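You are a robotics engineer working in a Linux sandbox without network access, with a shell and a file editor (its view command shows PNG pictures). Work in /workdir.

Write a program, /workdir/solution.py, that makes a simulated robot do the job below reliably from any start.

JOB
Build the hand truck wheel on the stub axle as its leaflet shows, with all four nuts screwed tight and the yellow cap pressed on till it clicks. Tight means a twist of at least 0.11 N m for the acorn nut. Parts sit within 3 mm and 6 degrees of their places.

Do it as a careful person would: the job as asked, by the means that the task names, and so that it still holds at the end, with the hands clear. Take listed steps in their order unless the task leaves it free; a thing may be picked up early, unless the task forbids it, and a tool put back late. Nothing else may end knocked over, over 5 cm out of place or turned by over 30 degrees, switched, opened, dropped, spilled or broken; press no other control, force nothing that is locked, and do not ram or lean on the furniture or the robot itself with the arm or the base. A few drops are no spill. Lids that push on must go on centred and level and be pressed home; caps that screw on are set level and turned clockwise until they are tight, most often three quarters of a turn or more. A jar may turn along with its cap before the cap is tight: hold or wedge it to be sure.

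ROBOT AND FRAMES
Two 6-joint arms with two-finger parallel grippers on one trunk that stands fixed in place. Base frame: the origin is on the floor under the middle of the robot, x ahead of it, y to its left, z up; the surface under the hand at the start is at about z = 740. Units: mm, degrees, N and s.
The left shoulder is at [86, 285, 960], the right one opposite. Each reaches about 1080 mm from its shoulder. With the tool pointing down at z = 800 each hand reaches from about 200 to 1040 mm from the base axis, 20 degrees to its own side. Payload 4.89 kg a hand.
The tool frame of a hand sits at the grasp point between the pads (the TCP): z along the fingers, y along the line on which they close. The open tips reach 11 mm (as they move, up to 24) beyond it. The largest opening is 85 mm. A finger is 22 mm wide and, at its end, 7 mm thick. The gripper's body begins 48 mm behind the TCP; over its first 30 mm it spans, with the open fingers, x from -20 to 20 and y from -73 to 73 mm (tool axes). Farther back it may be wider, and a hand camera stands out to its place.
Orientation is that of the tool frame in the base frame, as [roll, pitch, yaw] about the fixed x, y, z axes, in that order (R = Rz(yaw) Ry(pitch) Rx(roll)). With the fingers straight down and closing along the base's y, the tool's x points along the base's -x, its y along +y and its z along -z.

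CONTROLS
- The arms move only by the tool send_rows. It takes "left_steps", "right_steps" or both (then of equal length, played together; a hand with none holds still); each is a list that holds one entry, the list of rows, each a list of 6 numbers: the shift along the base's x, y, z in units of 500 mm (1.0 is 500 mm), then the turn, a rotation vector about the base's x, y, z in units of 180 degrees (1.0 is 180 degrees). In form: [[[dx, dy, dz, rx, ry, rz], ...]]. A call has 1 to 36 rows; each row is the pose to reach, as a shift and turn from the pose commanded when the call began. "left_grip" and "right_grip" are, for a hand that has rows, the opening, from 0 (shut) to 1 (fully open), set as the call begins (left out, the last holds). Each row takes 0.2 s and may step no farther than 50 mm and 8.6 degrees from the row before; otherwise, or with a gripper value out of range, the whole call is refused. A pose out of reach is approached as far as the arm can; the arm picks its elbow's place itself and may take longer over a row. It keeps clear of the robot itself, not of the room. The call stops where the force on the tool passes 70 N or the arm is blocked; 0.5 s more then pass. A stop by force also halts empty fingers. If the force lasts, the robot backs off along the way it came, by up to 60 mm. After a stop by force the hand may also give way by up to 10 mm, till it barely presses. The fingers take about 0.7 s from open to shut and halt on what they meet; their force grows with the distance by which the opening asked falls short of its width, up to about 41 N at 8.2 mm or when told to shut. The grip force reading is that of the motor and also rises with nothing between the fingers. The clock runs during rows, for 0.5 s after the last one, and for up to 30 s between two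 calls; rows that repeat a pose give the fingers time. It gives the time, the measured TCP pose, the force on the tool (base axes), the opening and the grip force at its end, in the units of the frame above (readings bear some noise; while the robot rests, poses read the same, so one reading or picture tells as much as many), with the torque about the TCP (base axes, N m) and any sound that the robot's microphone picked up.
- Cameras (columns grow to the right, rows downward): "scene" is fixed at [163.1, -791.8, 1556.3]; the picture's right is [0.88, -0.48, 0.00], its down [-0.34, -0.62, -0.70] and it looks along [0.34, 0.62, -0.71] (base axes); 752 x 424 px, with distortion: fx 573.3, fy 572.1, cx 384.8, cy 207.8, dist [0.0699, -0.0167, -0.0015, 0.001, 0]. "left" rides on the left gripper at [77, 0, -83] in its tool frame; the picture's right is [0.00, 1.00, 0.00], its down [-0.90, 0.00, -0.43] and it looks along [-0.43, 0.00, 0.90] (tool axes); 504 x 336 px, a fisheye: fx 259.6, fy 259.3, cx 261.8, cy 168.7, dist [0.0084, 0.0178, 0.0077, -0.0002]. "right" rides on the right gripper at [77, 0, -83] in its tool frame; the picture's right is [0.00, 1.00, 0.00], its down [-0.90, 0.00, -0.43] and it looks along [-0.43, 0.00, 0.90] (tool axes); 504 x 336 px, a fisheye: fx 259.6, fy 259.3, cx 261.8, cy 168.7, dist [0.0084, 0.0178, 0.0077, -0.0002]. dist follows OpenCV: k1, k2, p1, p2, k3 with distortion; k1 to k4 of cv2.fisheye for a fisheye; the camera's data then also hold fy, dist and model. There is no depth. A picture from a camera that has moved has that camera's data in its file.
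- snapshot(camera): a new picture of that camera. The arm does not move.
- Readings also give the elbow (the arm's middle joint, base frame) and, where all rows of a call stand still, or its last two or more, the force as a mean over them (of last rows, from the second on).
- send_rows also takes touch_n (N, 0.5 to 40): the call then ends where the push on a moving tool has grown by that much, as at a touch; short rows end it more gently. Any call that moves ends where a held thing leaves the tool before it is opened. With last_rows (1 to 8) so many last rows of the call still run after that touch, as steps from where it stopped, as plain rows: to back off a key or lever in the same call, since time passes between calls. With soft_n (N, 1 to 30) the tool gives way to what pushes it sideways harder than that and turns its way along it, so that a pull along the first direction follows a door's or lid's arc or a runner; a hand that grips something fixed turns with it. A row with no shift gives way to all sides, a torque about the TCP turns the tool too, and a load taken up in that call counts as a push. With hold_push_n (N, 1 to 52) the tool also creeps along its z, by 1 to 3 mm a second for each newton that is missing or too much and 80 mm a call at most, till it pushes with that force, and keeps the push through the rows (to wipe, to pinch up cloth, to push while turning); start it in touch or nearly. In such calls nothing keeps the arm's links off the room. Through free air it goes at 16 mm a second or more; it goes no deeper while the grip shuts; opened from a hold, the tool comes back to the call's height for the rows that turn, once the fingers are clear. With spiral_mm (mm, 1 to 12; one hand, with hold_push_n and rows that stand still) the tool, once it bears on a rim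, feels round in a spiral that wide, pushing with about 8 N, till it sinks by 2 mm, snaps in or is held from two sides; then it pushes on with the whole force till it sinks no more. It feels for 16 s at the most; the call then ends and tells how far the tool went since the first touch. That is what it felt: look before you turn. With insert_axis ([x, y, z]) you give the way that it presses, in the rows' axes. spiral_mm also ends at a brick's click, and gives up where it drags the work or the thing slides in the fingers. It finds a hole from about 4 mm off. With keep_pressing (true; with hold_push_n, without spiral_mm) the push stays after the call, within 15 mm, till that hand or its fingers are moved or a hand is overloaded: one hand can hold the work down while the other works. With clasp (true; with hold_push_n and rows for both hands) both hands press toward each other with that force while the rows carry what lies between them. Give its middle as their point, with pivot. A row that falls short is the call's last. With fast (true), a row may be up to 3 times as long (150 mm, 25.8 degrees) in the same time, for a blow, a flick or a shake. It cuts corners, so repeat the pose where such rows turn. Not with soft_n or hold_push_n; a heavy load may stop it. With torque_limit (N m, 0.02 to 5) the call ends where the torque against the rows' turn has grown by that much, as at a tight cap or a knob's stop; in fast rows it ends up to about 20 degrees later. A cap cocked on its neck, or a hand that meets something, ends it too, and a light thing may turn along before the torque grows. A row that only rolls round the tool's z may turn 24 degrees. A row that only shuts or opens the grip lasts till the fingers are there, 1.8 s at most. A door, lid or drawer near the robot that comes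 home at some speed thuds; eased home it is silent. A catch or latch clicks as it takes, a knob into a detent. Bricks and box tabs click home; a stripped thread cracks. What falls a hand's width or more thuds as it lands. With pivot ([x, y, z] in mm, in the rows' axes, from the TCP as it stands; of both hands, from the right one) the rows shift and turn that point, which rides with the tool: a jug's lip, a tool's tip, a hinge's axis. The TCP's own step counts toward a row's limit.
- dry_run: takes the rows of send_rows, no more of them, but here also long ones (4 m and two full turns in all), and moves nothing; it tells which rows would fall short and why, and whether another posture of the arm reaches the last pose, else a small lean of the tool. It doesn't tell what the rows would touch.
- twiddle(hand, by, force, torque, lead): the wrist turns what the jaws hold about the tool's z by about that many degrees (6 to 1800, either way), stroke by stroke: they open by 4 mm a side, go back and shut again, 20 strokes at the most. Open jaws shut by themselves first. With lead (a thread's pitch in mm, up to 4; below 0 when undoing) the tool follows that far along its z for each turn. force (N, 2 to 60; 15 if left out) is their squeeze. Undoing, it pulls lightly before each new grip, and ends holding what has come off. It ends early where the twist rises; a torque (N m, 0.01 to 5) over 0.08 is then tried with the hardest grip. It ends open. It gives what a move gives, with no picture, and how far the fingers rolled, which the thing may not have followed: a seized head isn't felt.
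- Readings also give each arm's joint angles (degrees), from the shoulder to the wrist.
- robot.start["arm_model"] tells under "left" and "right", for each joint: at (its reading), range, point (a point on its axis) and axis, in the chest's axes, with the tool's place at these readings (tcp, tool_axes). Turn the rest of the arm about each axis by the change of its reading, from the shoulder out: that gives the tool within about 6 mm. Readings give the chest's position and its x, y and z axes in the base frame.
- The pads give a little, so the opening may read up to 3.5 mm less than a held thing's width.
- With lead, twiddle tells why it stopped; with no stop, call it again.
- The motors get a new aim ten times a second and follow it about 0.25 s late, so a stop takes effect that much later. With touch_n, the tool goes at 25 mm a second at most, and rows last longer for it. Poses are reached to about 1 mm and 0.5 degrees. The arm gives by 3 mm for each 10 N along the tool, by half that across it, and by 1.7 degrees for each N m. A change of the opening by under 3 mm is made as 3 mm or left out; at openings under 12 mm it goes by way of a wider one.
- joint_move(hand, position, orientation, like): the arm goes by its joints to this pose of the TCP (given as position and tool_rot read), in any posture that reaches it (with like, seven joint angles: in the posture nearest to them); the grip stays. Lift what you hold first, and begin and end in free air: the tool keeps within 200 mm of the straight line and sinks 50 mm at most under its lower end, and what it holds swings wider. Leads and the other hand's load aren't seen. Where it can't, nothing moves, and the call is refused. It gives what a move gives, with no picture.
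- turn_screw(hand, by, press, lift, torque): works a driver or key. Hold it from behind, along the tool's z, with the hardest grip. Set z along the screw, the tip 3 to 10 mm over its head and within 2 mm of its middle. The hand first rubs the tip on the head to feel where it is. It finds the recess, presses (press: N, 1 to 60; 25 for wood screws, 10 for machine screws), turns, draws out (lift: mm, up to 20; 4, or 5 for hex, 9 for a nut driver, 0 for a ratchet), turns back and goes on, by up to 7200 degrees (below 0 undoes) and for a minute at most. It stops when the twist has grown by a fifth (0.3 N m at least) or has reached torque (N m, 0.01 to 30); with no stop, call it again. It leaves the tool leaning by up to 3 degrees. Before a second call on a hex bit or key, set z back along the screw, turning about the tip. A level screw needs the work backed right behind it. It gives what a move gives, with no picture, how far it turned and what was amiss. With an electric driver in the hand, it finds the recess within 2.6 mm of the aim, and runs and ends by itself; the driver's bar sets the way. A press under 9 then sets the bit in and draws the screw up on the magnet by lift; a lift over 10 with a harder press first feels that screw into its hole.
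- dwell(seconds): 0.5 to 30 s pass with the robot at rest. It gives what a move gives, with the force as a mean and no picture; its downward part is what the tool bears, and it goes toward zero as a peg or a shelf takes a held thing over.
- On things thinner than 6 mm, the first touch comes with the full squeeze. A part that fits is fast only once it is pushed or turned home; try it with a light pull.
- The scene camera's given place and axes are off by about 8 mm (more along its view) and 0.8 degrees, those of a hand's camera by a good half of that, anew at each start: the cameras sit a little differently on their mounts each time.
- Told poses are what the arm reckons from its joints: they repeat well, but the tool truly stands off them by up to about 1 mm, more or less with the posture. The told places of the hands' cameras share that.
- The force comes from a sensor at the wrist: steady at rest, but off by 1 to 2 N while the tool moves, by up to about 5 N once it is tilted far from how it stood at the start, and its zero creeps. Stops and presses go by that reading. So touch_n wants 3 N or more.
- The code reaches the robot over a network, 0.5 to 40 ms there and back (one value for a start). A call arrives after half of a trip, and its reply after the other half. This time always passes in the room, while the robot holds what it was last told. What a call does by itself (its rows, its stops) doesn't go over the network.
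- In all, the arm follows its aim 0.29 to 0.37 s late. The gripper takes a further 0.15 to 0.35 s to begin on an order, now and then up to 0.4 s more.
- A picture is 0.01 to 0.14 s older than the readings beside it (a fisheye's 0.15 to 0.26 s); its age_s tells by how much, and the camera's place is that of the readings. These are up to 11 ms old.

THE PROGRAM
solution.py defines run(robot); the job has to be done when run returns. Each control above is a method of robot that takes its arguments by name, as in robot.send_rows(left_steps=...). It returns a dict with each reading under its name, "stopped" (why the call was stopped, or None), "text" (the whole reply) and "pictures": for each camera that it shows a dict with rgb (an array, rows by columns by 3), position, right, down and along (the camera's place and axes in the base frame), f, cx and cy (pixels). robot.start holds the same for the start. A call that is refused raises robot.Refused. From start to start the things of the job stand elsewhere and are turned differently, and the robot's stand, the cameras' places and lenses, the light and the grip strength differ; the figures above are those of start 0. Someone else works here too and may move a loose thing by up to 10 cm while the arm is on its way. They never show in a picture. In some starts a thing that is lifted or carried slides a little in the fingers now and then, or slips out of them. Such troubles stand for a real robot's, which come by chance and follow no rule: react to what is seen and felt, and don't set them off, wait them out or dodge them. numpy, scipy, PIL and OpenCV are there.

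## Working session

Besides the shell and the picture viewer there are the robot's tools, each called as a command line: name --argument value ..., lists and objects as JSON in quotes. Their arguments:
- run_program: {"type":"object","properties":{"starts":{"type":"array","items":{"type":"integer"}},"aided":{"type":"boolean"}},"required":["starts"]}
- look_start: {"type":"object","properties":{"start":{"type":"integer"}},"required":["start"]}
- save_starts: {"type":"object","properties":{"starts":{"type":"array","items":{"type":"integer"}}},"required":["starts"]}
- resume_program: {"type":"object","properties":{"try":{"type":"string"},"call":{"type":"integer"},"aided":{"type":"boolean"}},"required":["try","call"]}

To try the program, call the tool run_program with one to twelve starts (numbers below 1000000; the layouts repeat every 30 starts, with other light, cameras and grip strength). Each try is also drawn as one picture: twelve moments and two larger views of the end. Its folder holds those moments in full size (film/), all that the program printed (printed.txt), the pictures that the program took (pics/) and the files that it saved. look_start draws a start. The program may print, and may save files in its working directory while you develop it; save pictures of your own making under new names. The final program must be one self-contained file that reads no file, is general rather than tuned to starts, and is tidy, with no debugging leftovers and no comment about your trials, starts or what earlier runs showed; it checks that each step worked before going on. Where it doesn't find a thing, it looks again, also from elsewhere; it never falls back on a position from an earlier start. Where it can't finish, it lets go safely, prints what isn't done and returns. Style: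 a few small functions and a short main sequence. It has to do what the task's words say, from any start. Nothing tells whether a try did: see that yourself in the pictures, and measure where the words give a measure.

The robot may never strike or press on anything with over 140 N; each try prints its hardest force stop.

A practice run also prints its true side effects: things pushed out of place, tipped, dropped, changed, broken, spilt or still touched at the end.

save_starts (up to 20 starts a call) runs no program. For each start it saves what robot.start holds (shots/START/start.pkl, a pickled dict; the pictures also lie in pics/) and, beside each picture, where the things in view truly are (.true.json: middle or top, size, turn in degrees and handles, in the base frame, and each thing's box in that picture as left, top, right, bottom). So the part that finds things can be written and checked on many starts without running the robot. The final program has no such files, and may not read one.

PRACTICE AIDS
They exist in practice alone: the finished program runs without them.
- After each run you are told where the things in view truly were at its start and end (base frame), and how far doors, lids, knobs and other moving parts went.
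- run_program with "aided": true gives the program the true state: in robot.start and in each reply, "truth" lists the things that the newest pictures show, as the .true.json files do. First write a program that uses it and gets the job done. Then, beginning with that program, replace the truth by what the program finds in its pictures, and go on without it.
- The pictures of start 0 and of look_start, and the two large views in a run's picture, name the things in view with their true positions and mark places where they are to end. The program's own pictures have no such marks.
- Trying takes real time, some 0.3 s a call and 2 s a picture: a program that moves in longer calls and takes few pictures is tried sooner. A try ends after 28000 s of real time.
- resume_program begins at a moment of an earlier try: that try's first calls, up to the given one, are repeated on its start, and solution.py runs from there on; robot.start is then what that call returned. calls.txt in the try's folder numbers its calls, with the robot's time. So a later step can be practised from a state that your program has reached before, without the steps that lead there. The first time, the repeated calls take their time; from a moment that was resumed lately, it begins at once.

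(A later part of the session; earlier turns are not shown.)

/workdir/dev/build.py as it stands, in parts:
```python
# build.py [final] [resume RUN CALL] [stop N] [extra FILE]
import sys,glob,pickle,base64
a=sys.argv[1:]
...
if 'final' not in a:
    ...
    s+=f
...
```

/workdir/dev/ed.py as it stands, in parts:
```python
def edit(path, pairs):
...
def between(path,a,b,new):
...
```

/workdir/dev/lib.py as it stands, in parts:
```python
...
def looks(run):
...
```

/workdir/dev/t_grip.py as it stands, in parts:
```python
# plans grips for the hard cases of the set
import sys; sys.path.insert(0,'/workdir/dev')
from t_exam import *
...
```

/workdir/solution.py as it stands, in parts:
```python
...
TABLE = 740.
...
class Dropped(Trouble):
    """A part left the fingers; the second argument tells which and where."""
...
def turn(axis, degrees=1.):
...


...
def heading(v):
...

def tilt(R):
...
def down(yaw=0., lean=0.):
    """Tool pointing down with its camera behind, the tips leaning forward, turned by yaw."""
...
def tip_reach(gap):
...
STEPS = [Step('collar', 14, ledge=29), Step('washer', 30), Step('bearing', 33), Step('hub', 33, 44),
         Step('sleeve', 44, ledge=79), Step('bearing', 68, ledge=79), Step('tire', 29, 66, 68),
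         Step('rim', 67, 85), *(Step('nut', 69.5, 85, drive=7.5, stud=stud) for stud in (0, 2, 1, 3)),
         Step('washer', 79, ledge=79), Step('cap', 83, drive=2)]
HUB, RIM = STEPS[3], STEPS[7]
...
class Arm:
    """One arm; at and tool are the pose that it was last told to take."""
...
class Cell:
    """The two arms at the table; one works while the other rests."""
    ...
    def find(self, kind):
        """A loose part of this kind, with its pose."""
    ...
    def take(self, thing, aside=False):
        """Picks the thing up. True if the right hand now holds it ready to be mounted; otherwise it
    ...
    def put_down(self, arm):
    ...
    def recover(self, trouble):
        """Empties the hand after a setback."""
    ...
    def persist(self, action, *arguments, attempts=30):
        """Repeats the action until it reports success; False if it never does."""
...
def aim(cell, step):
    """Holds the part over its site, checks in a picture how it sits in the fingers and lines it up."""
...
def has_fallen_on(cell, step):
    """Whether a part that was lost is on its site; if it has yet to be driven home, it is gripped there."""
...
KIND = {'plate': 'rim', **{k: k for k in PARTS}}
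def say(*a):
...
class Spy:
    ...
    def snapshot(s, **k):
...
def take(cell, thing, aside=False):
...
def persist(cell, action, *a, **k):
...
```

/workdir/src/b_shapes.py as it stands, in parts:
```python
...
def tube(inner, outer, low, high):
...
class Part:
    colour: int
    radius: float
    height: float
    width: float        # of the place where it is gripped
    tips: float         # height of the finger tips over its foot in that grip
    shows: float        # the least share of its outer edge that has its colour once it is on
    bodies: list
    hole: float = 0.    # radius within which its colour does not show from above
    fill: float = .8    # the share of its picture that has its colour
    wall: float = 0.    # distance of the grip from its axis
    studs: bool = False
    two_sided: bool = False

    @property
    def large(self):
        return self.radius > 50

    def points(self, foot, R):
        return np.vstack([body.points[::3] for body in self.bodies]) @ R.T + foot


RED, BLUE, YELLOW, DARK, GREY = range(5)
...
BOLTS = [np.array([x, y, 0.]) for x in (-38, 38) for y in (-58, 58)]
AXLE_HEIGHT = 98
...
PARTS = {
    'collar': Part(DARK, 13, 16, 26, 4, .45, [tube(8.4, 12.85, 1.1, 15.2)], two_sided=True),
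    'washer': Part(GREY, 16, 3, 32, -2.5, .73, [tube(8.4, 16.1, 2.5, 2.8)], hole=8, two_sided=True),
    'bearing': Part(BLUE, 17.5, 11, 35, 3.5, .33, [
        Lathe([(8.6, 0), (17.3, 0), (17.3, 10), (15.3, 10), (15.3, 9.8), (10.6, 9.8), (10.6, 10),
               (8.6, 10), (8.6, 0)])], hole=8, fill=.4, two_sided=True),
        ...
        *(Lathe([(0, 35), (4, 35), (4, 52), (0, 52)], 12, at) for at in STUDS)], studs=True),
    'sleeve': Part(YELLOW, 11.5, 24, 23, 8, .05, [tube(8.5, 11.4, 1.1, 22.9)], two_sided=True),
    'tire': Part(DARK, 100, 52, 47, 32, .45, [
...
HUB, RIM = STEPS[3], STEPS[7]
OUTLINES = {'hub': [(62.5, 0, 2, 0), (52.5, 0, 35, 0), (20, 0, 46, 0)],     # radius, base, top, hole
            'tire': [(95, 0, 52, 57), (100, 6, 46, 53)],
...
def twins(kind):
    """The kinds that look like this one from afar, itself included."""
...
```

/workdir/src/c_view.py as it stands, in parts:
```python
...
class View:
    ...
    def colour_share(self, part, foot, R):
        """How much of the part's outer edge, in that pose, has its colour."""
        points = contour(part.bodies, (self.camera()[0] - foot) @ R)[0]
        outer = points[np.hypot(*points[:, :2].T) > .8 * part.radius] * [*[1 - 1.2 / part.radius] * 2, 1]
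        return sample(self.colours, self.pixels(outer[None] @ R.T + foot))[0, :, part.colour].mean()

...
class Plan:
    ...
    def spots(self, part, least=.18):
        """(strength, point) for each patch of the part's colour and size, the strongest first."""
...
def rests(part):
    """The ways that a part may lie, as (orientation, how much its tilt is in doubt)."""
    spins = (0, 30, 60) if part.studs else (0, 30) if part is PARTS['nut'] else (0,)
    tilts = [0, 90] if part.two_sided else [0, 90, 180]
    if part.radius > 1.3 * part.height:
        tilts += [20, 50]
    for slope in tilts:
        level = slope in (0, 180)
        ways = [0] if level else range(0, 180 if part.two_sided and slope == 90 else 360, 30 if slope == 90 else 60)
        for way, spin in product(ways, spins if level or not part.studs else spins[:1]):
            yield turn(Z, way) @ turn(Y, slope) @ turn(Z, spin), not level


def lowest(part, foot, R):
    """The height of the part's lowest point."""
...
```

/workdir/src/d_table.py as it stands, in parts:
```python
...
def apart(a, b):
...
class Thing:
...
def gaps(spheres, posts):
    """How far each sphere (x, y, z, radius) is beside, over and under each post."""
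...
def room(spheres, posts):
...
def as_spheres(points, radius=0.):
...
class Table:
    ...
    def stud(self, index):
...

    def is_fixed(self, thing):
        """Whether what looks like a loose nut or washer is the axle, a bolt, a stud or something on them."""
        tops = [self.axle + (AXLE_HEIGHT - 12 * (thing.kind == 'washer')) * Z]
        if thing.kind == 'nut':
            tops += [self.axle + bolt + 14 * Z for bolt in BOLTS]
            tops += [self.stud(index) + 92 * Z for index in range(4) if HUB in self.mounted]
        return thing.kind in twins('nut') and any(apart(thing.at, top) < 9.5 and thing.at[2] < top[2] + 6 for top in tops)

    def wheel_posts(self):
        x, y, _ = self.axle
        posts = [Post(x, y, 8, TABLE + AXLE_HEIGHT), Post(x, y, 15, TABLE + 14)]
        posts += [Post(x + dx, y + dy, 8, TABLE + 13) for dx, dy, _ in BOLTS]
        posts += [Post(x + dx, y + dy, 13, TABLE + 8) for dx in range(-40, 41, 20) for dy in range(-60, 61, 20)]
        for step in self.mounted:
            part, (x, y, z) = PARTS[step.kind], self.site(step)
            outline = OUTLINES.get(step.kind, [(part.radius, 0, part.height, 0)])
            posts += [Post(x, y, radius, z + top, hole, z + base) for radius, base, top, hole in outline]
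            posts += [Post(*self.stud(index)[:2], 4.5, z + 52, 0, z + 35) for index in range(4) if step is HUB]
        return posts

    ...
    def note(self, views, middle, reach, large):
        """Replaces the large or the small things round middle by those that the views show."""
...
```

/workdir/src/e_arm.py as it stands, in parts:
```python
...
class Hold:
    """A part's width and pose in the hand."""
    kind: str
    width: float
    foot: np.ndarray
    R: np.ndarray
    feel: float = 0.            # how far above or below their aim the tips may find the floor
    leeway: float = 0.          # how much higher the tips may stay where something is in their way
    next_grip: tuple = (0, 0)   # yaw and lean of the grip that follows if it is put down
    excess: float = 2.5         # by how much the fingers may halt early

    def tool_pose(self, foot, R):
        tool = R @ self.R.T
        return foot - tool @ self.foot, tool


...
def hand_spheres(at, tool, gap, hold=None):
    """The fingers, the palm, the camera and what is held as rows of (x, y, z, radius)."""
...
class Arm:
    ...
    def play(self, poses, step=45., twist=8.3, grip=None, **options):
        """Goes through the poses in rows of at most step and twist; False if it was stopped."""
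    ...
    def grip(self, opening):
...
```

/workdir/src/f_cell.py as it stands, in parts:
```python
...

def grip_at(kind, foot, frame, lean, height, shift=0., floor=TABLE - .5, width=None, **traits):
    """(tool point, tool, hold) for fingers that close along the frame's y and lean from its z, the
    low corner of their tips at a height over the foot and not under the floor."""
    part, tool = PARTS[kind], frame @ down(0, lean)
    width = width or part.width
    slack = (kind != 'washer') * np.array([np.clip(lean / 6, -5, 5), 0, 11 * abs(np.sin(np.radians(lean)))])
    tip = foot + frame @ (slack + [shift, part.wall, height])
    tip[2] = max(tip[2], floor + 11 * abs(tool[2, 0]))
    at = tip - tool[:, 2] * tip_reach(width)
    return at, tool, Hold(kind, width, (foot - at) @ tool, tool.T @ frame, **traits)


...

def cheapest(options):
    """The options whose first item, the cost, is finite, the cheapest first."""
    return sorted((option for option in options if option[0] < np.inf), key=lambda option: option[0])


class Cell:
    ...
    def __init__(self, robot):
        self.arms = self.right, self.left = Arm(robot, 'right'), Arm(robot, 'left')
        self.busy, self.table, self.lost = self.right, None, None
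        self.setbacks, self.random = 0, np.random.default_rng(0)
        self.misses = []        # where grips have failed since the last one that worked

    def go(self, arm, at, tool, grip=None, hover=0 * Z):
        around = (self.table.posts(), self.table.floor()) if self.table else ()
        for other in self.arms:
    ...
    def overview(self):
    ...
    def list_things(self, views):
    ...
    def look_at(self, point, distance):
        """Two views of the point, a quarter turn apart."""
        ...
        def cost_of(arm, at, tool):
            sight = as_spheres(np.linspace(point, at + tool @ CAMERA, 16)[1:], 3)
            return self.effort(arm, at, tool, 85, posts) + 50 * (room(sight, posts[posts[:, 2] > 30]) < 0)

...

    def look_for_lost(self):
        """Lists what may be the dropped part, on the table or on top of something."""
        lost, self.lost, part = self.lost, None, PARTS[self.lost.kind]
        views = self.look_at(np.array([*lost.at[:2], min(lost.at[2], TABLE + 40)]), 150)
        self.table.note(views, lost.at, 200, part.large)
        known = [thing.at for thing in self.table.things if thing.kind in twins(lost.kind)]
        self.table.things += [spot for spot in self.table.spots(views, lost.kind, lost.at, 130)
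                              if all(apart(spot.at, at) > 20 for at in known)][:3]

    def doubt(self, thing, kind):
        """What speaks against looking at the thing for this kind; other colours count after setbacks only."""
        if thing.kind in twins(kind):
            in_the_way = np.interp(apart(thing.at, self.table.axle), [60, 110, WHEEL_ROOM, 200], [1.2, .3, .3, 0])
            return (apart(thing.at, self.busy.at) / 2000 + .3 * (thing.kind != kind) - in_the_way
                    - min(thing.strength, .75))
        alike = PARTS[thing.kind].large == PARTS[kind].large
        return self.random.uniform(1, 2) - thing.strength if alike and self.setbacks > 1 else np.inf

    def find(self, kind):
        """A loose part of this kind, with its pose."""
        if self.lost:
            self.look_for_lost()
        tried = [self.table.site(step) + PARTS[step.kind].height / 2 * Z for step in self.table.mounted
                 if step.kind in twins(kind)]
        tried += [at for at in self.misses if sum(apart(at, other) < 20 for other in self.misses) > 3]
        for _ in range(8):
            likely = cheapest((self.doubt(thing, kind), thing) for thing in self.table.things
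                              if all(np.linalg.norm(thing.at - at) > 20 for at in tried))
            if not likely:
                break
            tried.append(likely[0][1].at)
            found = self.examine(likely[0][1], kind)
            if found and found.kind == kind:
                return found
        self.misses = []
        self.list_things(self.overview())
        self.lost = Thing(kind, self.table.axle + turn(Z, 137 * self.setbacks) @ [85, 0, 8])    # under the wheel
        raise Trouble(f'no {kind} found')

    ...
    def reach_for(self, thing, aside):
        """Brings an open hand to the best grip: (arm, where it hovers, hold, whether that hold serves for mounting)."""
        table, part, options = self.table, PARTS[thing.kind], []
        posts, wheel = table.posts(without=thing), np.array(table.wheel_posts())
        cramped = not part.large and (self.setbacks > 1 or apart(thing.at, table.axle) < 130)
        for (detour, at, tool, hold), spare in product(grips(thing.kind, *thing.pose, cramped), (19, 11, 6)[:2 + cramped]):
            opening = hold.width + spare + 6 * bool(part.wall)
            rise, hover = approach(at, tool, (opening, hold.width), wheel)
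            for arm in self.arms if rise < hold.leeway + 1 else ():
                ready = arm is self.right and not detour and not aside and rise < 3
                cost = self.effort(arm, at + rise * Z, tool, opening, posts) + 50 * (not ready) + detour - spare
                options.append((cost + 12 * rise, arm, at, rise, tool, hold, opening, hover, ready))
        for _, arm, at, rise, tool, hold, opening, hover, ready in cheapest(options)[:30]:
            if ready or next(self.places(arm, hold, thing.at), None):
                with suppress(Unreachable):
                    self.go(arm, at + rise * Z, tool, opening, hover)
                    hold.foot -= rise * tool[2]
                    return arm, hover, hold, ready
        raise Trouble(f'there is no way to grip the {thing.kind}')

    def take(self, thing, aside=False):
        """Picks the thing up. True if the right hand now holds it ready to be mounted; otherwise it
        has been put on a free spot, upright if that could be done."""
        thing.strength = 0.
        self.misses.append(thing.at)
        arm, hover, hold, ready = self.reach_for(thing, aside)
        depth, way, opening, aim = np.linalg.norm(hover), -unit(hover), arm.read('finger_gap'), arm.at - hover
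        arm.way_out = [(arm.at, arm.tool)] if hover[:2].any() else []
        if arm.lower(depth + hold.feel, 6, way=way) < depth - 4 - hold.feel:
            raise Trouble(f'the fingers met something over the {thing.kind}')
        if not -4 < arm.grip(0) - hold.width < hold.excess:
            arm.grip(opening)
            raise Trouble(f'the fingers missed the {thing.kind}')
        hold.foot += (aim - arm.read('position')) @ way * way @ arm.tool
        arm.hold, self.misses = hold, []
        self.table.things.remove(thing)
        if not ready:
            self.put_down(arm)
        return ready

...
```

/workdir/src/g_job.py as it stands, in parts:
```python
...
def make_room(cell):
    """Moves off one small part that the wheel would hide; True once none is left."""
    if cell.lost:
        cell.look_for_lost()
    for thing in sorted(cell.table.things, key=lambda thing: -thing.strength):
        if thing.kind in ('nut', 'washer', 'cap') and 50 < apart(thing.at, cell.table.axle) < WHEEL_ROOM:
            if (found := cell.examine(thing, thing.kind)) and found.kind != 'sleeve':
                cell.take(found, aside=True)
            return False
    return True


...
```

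```bash
cd /workdir; cat > /tmp/e3.py <<'EOF'
import sys; sys.path.insert(0,'/workdir/dev')
from ed import *
edit('src/b_shapes.py',[
("    wall: float = 0.    # distance of the grip from its axis\n","    wall: float = 0.    # distance of the grip from its axis\n    sunk: float = -1.   # up to what height it is hidden once it is on\n"),
("Part(YELLOW, 11.5, 24, 23, 8, .05, [tube(8.5, 11.4, 1.1, 22.9)], two_sided=True)","Part(YELLOW, 11.5, 24, 23, 8, .12, [tube(8.5, 11.4, 1.1, 22.9)], sunk=20, two_sided=True)"),
("'hub': [(62.5, 0, 2, 0),","'hub': [(62.5, 0, 10, 0),")])
edit('src/c_view.py',[
('''        outer = points[np.hypot(*points[:, :2].T) > .8 * part.radius] * [*[1 - 1.2 / part.radius] * 2, 1]
''','''        outer = points[(np.hypot(*points[:, :2].T) > .8 * part.radius) & (points[:, 2] > part.sunk)]
        outer[:, :2] *= 1 - 1.2 / part.radius
'''),
('''    spins = (0, 30, 60) if part.studs else (0, 30) if part is PARTS['nut'] else (0,)
    tilts = [0, 90] if part.two_sided else [0, 90, 180]
    if part.radius > 1.3 * part.height:
        tilts += [20, 50]
    for slope in tilts:
        level = slope in (0, 180)
        ways = [0] if level else range(0, 180 if part.two_sided and slope == 90 else 360, 30 if slope == 90 else 60)
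        for way, spin in product(ways, spins if level or not part.studs else spins[:1]):
            yield turn(Z, way) @ turn(Y, slope) @ turn(Z, spin), not level
''','''    nut = part is PARTS['nut']
    spins = (0, 30, 60) if part.studs else (0, 30) if nut else (0,)
    for slope, spin in product([0] if part.two_sided else [0, 180], spins):
        yield turn(Y, slope) @ turn(Z, spin), False
    for way, spin in product(range(0, 180 if part.two_sided else 360, 30), spins[:1 + nut]):
        yield turn(Z, way) @ turn(Y, 90) @ turn(Z, spin), True
    for way, slope in product(range(0, 360, 60), [20, 50] if part.radius > 1.3 * part.height else [125] * nut):
        yield turn(Z, way) @ turn(Y, slope), True
'''),
("as (orientation, how much its tilt is in doubt)","as (orientation, whether it is tilted)")])
between('src/d_table.py','    def is_fixed(','    def wheel_posts(','''    def is_fixed(self, thing):
        """Whether what looks like a loose nut or washer is the axle, a bolt, a stud or something on them."""
        if thing.kind == 'washer':
            return apart(thing.at, self.axle) < 9.5 and thing.at[2] < TABLE + AXLE_HEIGHT - 6
        tops = [self.axle + bolt + 20 * Z for bolt in BOLTS]
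        tops += [self.stud(index) + 98 * Z for index in range(4) if HUB in self.mounted]
        return thing.kind == 'nut' and (apart(thing.at, self.axle) < 13
                                        or any(apart(thing.at, top) < 9.5 and thing.at[2] < top[2] for top in tops))

''')
edit('src/e_arm.py',[
("    excess: float = 2.5         # by how much the fingers may halt early\n","    play: tuple = (-4, 2.5)     # by how much the gap may differ from the width\n")])
between('src/f_cell.py','def grip_at(','def cheapest(','''def grip_at(kind, foot, frame, lean, height, shift=0., floor=TABLE - 1.2, width=None, **traits):
    """(tool point, tool, hold) for fingers that close along the frame's y and lean from its z, the
    low corner of their tips at a height over the foot and not under the floor."""
    part, tool = PARTS[kind], frame @ down(0, lean)
    width = width or part.width
    ahead = 8 * np.sign(lean) if kind == 'washer' else np.clip(lean / 6, -5, 5)
    tip = foot + frame @ [ahead + shift, part.wall, height + 11 * abs(np.sin(np.radians(lean)))]
    tip[2] = max(tip[2], floor + 11 * abs(tool[2, 0]))
    at = tip - tool[:, 2] * tip_reach(width)
    return at, tool, Hold(kind, width, (foot - at) @ tool, tool.T @ frame, **traits)


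def slants(cramped):
    """The leans and shifts of the fingers that are worth trying."""
    return [*product((0, -15, 15, -30, 30), (0, -5, 5) if cramped else (0,)), (-45, 0), (-60, -2)]


def grips(kind, foot, R, cramped):
    """Ways to grip a part as (detour, tool point, tool, hold); no detour means straight along its axis."""
    part, floor = PARTS[kind], lowest(PARTS[kind], foot, R)
    if tilt(R) < 60:
        spins = range(0, 360, 90 if part.studs else 60 if kind == 'nut' else 15)
        if tilt(R) > 8 and not part.studs:
            spins = heading(R[2]), heading(R[2]) + 180
        for spin, (lean, shift) in product(spins, slants(cramped)):
            height = min(part.tips, 1.5) if lean and not part.large else part.tips
            yield abs(lean) / 2 + abs(shift), *grip_at(kind, foot, R @ turn(Z, spin), lean, height, shift,
                                                       leeway=max(.6 * part.height - height, 0))
    elif tilt(R) < 110:     # from its side it is stood up
        ends = [(foot, R), (foot + R[:, 2] * part.height, R @ turn(X, 180))][:1 + part.two_sided]
        for (end, frame), lean in product(ends, (-65, -55)):
            yield 1, *grip_at(kind, end, frame @ turn(Z, heading(frame[2])), lean, 2.5, floor=floor + 1.5, feel=2.5)
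    elif tilt(R) > 160 and not part.large:      # from its head it is first laid on its side
        for frame in (turn(Z, yaw) @ turn(Y, -90) for yaw in range(0, 360, 30)):
            side = foot + R[:, 2] * part.height / 2 - frame[:, 2] * part.radius
            yield 1, *grip_at(kind, side, frame, -65, 2.5, floor=floor + 1.5, feel=2.5, play=(-4, 5.5), leeway=5,
                              next_grip=(0, 25))
    if 60 <= tilt(R) <= 160 or cramped and tilt(R) > 8:
        yield from rough_grips(kind, foot, R, cramped)


def rough_grips(kind, foot, R, cramped):
    """Grips that only serve to take the part as it lies to where there is more room."""
    part = PARTS[kind]
    middle, floor = foot + R[:, 2] * part.height / 2, lowest(part, foot, R)
    for spin, (lean, shift) in product(range(0, 360, 30 if cramped else 90), slants(cramped)):
        frame = turn(Z, heading(-R[:, 2]) + spin)
        along = abs(frame[:, 1] @ R[:, 2])
        width = along * part.height + abs(1 - along ** 2) ** .5 * part.width
        yield 60 + 30 * along + 20 * (spin % 90 > 0) + abs(shift), *grip_at(
            kind, np.array([*middle[:2], floor]), frame, lean, 4.5, shift, width=width, next_grip=(-spin, 25),
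            feel=5.5, leeway=1.4 * (middle[2] - floor) - 4, play=(.7 * min(part.width, part.height) - width, 5.5))


def approach(at, tool, widths, posts):
    """How far the hand has to rise to stay clear of the posts as it shuts, and from where it comes in."""
    hand = np.vstack([hand_spheres(at, tool, width) for width in widths])
    beside, over, under = gaps(hand, posts)
    rise = -over[(beside < 1) & (under <= 0)].min(initial=0)
    if not np.any((beside < 3) & (under > 0)):
        return rise, 25 * Z
    blocked = any(room(hand + as_spheres(rise * Z - back * tool[:, 2]), posts) < 0 for back in (5, 20, 35))
    return np.inf if blocked else rise, -70 * tool[:, 2]


''')
between('src/f_cell.py','    def look_for_lost(','    def doubt(','''    def search(self, kind, point):
        """Lists what may be this kind of part round the point and below, on the table or on top of something."""
        views = self.look_at(np.array([*point[:2], min(point[2], TABLE + 40)]), 150)
        self.table.note(views, point, 200, PARTS[kind].large)
        known = [thing.at for thing in self.table.things if thing.kind in twins(kind)]
        self.table.things += [spot for spot in self.table.spots(views, kind, point, 130)
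                              if spot.at[2] < point[2] + 40 and all(apart(spot.at, at) > 20 for at in known)][:3]

    def search_all(self, kind):
        """Lists anew what is on the table, on the wheel and under it."""
        self.misses = []
        self.list_things(self.overview())
        under = [turn(Z, angle + 35 * self.setbacks) @ [85, 0, 8] for angle in range(0, 360, 90)]
        for offset in [*under, 100 * Z] if HUB in self.table.mounted and self.setbacks else []:
            with suppress(Trouble):
                self.search(kind, self.table.axle + offset)

    def look_for_lost(self):
        lost, self.lost = self.lost, None
        if lost:
            self.search(lost.kind, lost.at)

''')
edit('src/f_cell.py',[
('''        if self.lost:
            self.look_for_lost()
''','''        self.look_for_lost()
'''),
('''        self.misses = []
        self.list_things(self.overview())
        self.lost = Thing(kind, self.table.axle + turn(Z, 137 * self.setbacks) @ [85, 0, 8])    # under the wheel
''','''        self.search_all(kind)
'''),
("+ 50 * (room(sight","+ 100 * (room(sight"),
("                    hold.foot -= rise * tool[2]\n","                    hold.foot, hold.feel = hold.foot - rise * tool[2], max(hold.feel, min(rise, 5))\n"),
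('''        if not -4 < arm.grip(0) - hold.width < hold.excess:
''','''        gap = arm.grip(0)
        if not hold.play[0] < gap - hold.width < hold.play[1]:
'''),
('''        arm.hold, self.misses = hold, []
''','''        arm.hold, hold.width, self.misses = hold, min(hold.width, gap + 2), []
''')])
edit('src/g_job.py',[('''    if cell.lost:
        cell.look_for_lost()
''','''    cell.look_for_lost()
''')])
EOF
python3 /tmp/e3.py; python3 dev/build.py extra dev/x_wheel.py; python3 -m py_compile solution.py && echo ok; cat dev/mkset.py | head -40; time timeout 550 python3 dev/t_grip.py > out/grip1.txt 2>&1; cat out/grip1.txt
```

```text
1533 lines
ok
# builds out/examset.pkl: every examine with its two looks, table state and truth
import sys; sys.path.insert(0,'/workdir/dev')
from lib import *
out=[]
for run in sorted(os.listdir('runs')):
    if run[:3] not in sys.argv[1:] or not os.path.exists(f'runs/{run}/states.pkl'): continue
    Ls=looks(run); S=ld(f'runs/{run}/states.pkl'); last=0; yaw=None
    lines=open(f'runs/{run}/log.txt').read().split('\n')
    for i,l in enumerate(lines):
        if m:=re.match(r'  (\d+) t',l): last=int(m[1])
        if m:=re.match(r' WHEEL #\d+ True \[(.*?)\] yaw (\S+)',l): yaw=(np.array(m[1].split(),float),float(m[2]))
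        m=re.match(r'EXAMINE (\w+) \[(.*?)\] (\S+) for (\w+)',l)
        if not m: continue
        spin=None
        for x in lines[i+1:i+40]:
            if x.startswith(('EXAMINE','!!!')): break
            if 'look_at.spin' in x: spin=int(x.split()[0]); break
        if not spin: continue
        two=[L for L in Ls if abs(L['n']-spin)==1]
        if len(two)<2 or not two[0].get('truth'): continue
        truth={(t['name'],*np.round(t['centre'])):t for L in two for t in L['truth']}
        out.append(dict(run=run,n=two[0]['n'],two=two,state=S[max(k for k in S if k<=spin)],yaw=yaw,at=np.array(m[2].split(),float),kind=m[4],truth=list(truth.values())))
pickle.dump(out,open('out/examset.pkl','wb')); print(len(out))
20_49:175 sleeve r106 z12 t0 done4 r lean0 spare19 w23 low8.0 feel0.0  ready 3.5s
20_49:234 tire r414 z33 t0 done6 r lean0 spare25 w47 low39.2 feel0.0  ready 0.8s
20_49:324 tire r3 z34 t0 done6 NO WAY
20_49:351 tire r5 z34 t0 done6 NO WAY
20_51:157 sleeve r105 z12 t0 done4 r lean0 spare19 w23 low8.0 feel0.0  ready 3.1s
20_53:141 sleeve r122 z12 t0 done4 r lean0 spare19 w23 low8.0 feel0.0  ready 3.6s
21_31:172 sleeve r83 z12 t0 done4 r lean0 spare19 w23 low8.0 feel0.0  ready 2.0s
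21_36:147 sleeve r95 z12 t0 done4 r lean0 spare19 w23 low8.0 feel0.0  ready 2.6s
21_40:142 sleeve r110 z12 t0 done4 r lean0 spare19 w23 low8.0 feel0.0  ready 2.6s
21_56:140 sleeve r112 z12 t0 done4 r lean0 spare19 w23 low8.0 feel0.0  ready 2.6s
22_61:238 sleeve r83 z12 t0 done4 r lean0 spare19 w23 low8.0 feel0.0  ready 2.1s
22_63:421 sleeve r47 z80 t90 done4 r lean25 spare19 w23 low70.1 feel2.5   2.3s
22_64:203 sleeve r40 z79 t0 done4 r lean0 spare6 w23 low75.1 feel0.0  ready 3.0s
22_64:333 rim r60 z96 t180 done7 NO WAY
22_65:279 tire r149 z44 t11 done6 r lean11 spare25 w47 low48.1 feel0.0  ready 0.1s
22_66:318 sleeve r96 z12 t0 done4 r lean0 spare19 w23 low8.0 feel0.0  ready 2.7s
22_66:430 washer r78 z9 t27 done6 r lean27 spare19 w32 low0.4 feel0.34413247209840847 under ready 0.8s
22_66:601 tire r9 z76 t17 done6 r lean17 spare25 w47 low78.7 feel0.0  ready 0.2s
22_66:630 tire r1 z78 t0 done6 r lean0 spare25 w47 low84.2 feel0.0  ready 1.1s
22_66:704 tire r2 z34 t0 done6 NO WAY
24_68:382 nut r40 z85 t122 done8 r lean15 spare11 w13.000000000000004 low77.3 feel5.5   2.6s
24_68:628 nut r39 z80 t121 done10 r lean0 spare11 w26.412861409529075 low81.0 feel5.5   2.1s
24_68:703 nut r37 z80 t90 done10 r lean30 spare19 w13.0 low79.5 feel5.5   1.7s
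24_68:828 nut r61 z92 t0 done10 r lean0 spare19 w13 low84.3 feel1.2218832104249486  ready 1.1s
24_68:851 nut r28 z99 t90 done10 r lean25 spare11 w13 low93.3 feel2.5   2.1s
24_69:205 sleeve r81 z12 t0 done4 r lean0 spare19 w23 low8.0 feel0.0  ready 1.3s
24_69:412 nut r36 z81 t90 done9 r lean30 spare19 w13.000000000000004 low77.8 feel5.5   1.9s
24_69:630 nut r39 z79 t113 done10 r lean30 spare6 w13.000000000000007 low73.2 feel5.5   1.5s
24_69:668 nut r38 z79 t90 done10 r lean15 spare6 w22.7583302491977 low77.9 feel5.5   1.0s
24_69:832 nut r36 z78 t90 done10 r lean15 spare6 w13.000000000000004 low77.0 feel5.5   1.6s
24_69:870 nut r37 z79 t90 done10 r lean0 spare11 w23.0 low81.0 feel5.5   1.1s
24_70:142 sleeve r109 z12 t0 done4 r lean0 spare19 w23 low8.0 feel0.0  ready 2.5s
24_70:167 sleeve r82 z12 t0 done4 r lean0 spare19 w23 low8.0 feel0.0  ready 1.5s
24_70:287 nut r56 z90 t0 done8 r lean0 spare19 w13 low81.4 feel0.0  ready 1.0s
24_70:711 nut r116 z12 t0 done11 r lean15 spare19 w13 low1.5 feel0.0   0.8s
24_70:880 cap r54 z92 t90 done13 r lean25 spare19 w30 low82.5 feel2.5   2.1s
24_71:337 nut r114 z12 t0 done8 r lean15 spare19 w13 low1.5 feel0.0   0.8s
24_71:365 nut r58 z90 t0 done8 r lean0 spare19 w13 low81.7 feel0.0  ready 1.0s
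24_71:394 nut r33 z80 t90 done8 r lean0 spare11 w13.000000000000007 low79.0 feel5.5   1.4s
24_71:940 washer r38 z82 t0 done12 r lean0 spare19 w32 low78.2 feel0.6089654148346426  ready 2.4s
24_71:1079 washer r39 z76 t21 done12 r lean9 spare19 w32 low74.6 feel1.7260526845935829   1.5s
24_71:1355 cap r75 z93 t0 done13 r lean0 spare19 w30 low85.3 feel0.0  ready 3.5s
24_72:258 bearing r117 z6 t0 done5 r lean0 spare19 w35 low3.5 feel0.0  ready 2.4s
24_72:279 bearing r42 z73 t0 done5 r lean0 spare6 w35 low71.4 feel0.0  ready 1.0s
24_72:320 bearing r9 z99 t60 done5 r lean0 spare19 w35 low95.5 feel0.0   2.3s
24_73:183 bearing r41 z72 t0 done5 r lean0 spare6 w35 low69.7 feel0.0  ready 1.0s
24_73:197 bearing r39 z73 t0 done5 r lean0 spare11 w35 low70.6 feel0.0  ready 0.9s
24_73:216 bearing r37 z73 t0 done5 r lean0 spare6 w35 low70.5 feel0.0   1.2s
24_73:244 bearing r39 z73 t0 done5 r lean0 spare11 w35 low70.8 feel0.0  ready 0.8s
24_73:258 bearing r38 z72 t0 done5 r lean0 spare6 w35 low70.4 feel0.0   1.1s
24_73:288 bearing r39 z73 t0 done5 r lean0 spare6 w35 low70.5 feel0.0  ready 0.8s
24_73:302 bearing r38 z73 t0 done5 r lean0 spare6 w35 low70.6 feel0.0   1.2s
24_73:330 bearing r39 z72 t0 done5 r lean0 spare11 w35 low70.2 feel0.0   1.3s
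24_73:344 bearing r43 z73 t0 done5 r lean0 spare11 w35 low70.5 feel0.0  ready 1.3s
24_73:358 bearing r44 z73 t0 done5 r lean0 spare11 w35 low70.9 feel0.0  ready 1.3s
24_73:503 nut r40 z82 t0 done8 r lean15 spare6 w13 low72.3 feel0.014039845594084   1.4s
24_73:786 nut r32 z82 t0 done11 r lean0 spare11 w13 low79.0 feel5   0.8s
24_74:250 bearing r105 z6 t0 done5 r lean0 spare19 w35 low3.5 feel0.0  ready 2.4s
24_74:503 nut r75 z94 t0 done8 r lean0 spare19 w13 low85.5 feel0.0  ready 1.0s
24_75:217 sleeve r43 z79 t90 done4 r lean25 spare11 w23 low69.5 feel2.5   1.9s
24_76:189 bearing r113 z6 t0 done5 r lean0 spare19 w35 low3.5 feel0.0  ready 2.7s
24_76:372 nut r20 z91 t0 done9 r lean0 spare19 w13 low85.0 feel2.5735816125244355  ready 0.5s
24_76:458 nut r62 z87 t90 done9 r lean25 spare19 w13 low81.1 feel2.5   2.2s
24_76:610 nut r17 z92 t0 done9 r lean15 spare19 w13 low81.7 feel0.0   1.0s
24_76:636 nut r54 z85 t90 done9 r lean0 spare19 w13.000000000000002 low82.4 feel5.5   2.5s
24_78:318 nut r38 z81 t0 done8 r lean30 spare19 w13 low72.2 feel1.2479619811392695   1.1s
24_78:374 nut r114 z8 t90 done8 r lean15 spare19 w26.418584287042087 low4.5 feel5.5   1.1s
24_79:171 sleeve r105 z12 t0 done4 r lean0 spare19 w23 low8.0 feel0.0  ready 3.2s
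24_79:196 sleeve r85 z12 t0 done4 r lean0 spare19 w23 low8.0 feel0.0  ready 2.0s
24_79:428 nut r37 z77 t90 done9 r lean15 spare11 w22.758330249197705 low77.5 feel5.5   1.1s
real	2m31.373s
user	4m54.890s
sys	0m0.594s
```

```bash
cd /workdir; cat > dev/x_juggle.py <<'EOF'


# dev only: drops parts over the wheel again and again and reports each recovery
def print(*a): say('!!!', *a); _troubles.append(a[0])
_rng, _move, _troubles, _armed, _last, IGNORE = None, Arm.move, [], [], [], []
def out(*a): say('###', *a); sys.stdout.write(' '.join(map(str, a)) + '\n')
def move(arm, poses, **o):
    who = [f.name for f in traceback.extract_stack()]
    if not (_armed and arm.hold and who[-2] == 'travel' and 'aim' in who and len(poses) > 4): return _move(arm, poses, **o)
    tb = _armed.pop().table
    near = [i for i, (p, R) in enumerate(poses[:-2]) if i > 1 and apart(p, tb.axle) < (120 if RIM in tb.mounted else 85)] or [len(poses) - 3]
    k = max(int(_rng.choice(near)) - 1, 1); kind = arm.hold.kind
    _move(arm, poses[:k], **o)
    hold, arm.hold = arm.hold, None
    _move(arm, poses[k:k + 3], **{**o, 'grip': hold.width + 12})
    lost = Thing(kind, arm.at + arm.tool @ hold.foot)
    arm.robot.robot.dwell(seconds=1); Spy.n += 1
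    r = arm.robot.robot.snapshot(camera='scene'); Spy.n += 1; Spy.looks.append(dict(n=Spy.n, who=['scene'], side='scene'))
    ts = [t for t in r.get('truth') or [] if KIND.get(t['name'].split()[-1]) == kind and all(apart(t['centre'], p) > 12 for p in IGNORE)
          and not (apart(t['centre'], tb.axle) < 3 and t['centre'][2] < 785)]
    _last[:] = [np.array(t['centre'], float) for t in ts[:1]] + [' '.join('r%d a%d z%d t%d' % (apart(t['centre'], tb.axle), heading(t['centre'] - tb.axle), t['centre'][2] - 740, t['tilt']) for t in ts)]
    say('DROP', kind, lost.at - tb.axle, _last[-1])
    raise Dropped(f'DROP {kind}', lost)
Arm.move = move
_doubt = Cell.doubt
Cell.doubt = lambda cell, thing, kind: np.inf if any(apart(thing.at, p) < 14 for p in IGNORE) else _doubt(cell, thing, kind)
def fetch(cell, step):
    if cell.setbacks == 0 and cell.lost and has_fallen_on(cell, step): _troubles.append('ON'); return True
    return cell.take(cell.find(step.kind))
def juggle(cell, step, count):
    if not cell.persist(fetch, cell, step, attempts=10): return False
    res = []
    for _ in range(count):
        _armed[:] = [cell]
        try: aim(cell, step)
        except Trouble as t: cell.recover(t)
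        if _armed and cell.right.hold: _armed.clear(); continue
        _troubles.clear(); t0 = Spy.t
        ok = cell.persist(fetch, cell, step, attempts=10)
        short = ','.join(' '.join(t.split()[1:3]) if t.startswith('the') else t for t in _troubles)
        res.append(f"{_last[-1] if _last else ''}" + (f" @{t0:.0f} [{short}]" if short else '') + ('' if ok else ' FAIL'))
        if not ok or 'ON' in _troubles: break
    out(step.kind + ':', '; '.join(res))
    if 'ON' in _troubles: cell.right.grip(60); return 'on'
    if ok: cell.persist(lambda: (cell.right.hold and cell.put_down(cell.right)) or True, attempts=2)
    return ok
def _run(robot):
    global _rng
    _rng = np.random.default_rng(int(abs(robot.start['pictures']['scene']['rgb'].sum())))
    cell = Cell(robot); cell.persist(cell.survey, attempts=3); tb = cell.table
    for i, step in enumerate(STEPS[:8]):
        if step.kind in ('hub', 'tire'): cell.persist(make_room, cell)
        r = juggle(cell, step, 2) if i in (4, 5) else True
        if r == 'on': tb.mounted.append(step); cell.lost = None; continue
        if not r or not cell.persist(mount, cell, step, attempts=8): return out('stuck at', step.kind)
    IGNORE[:] = [t.at for t in tb.things if t.kind == 'nut' and t.strength > .6][1:]
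    for _ in range(2):
        r = juggle(cell, STEPS[8], 4)
        if r is not True:
            cell.lost = None; IGNORE[:] = IGNORE[1:] + _last[:-1]
            if r == 'on': break
    IGNORE.clear()
    juggle(cell, STEPS[12], 3); cell.lost = None; juggle(cell, STEPS[13], 2)
EOF
python3 dev/build.py extra dev/x_juggle.py; python3 -m py_compile solution.py && echo ok; python3 dev/mkset.py 020 021 022 024 026; (time python3 dev/t_exam.py easy hard none every 2) > out/exam2.txt 2>&1 &
```

```text
1568 lines
ok
2613
```

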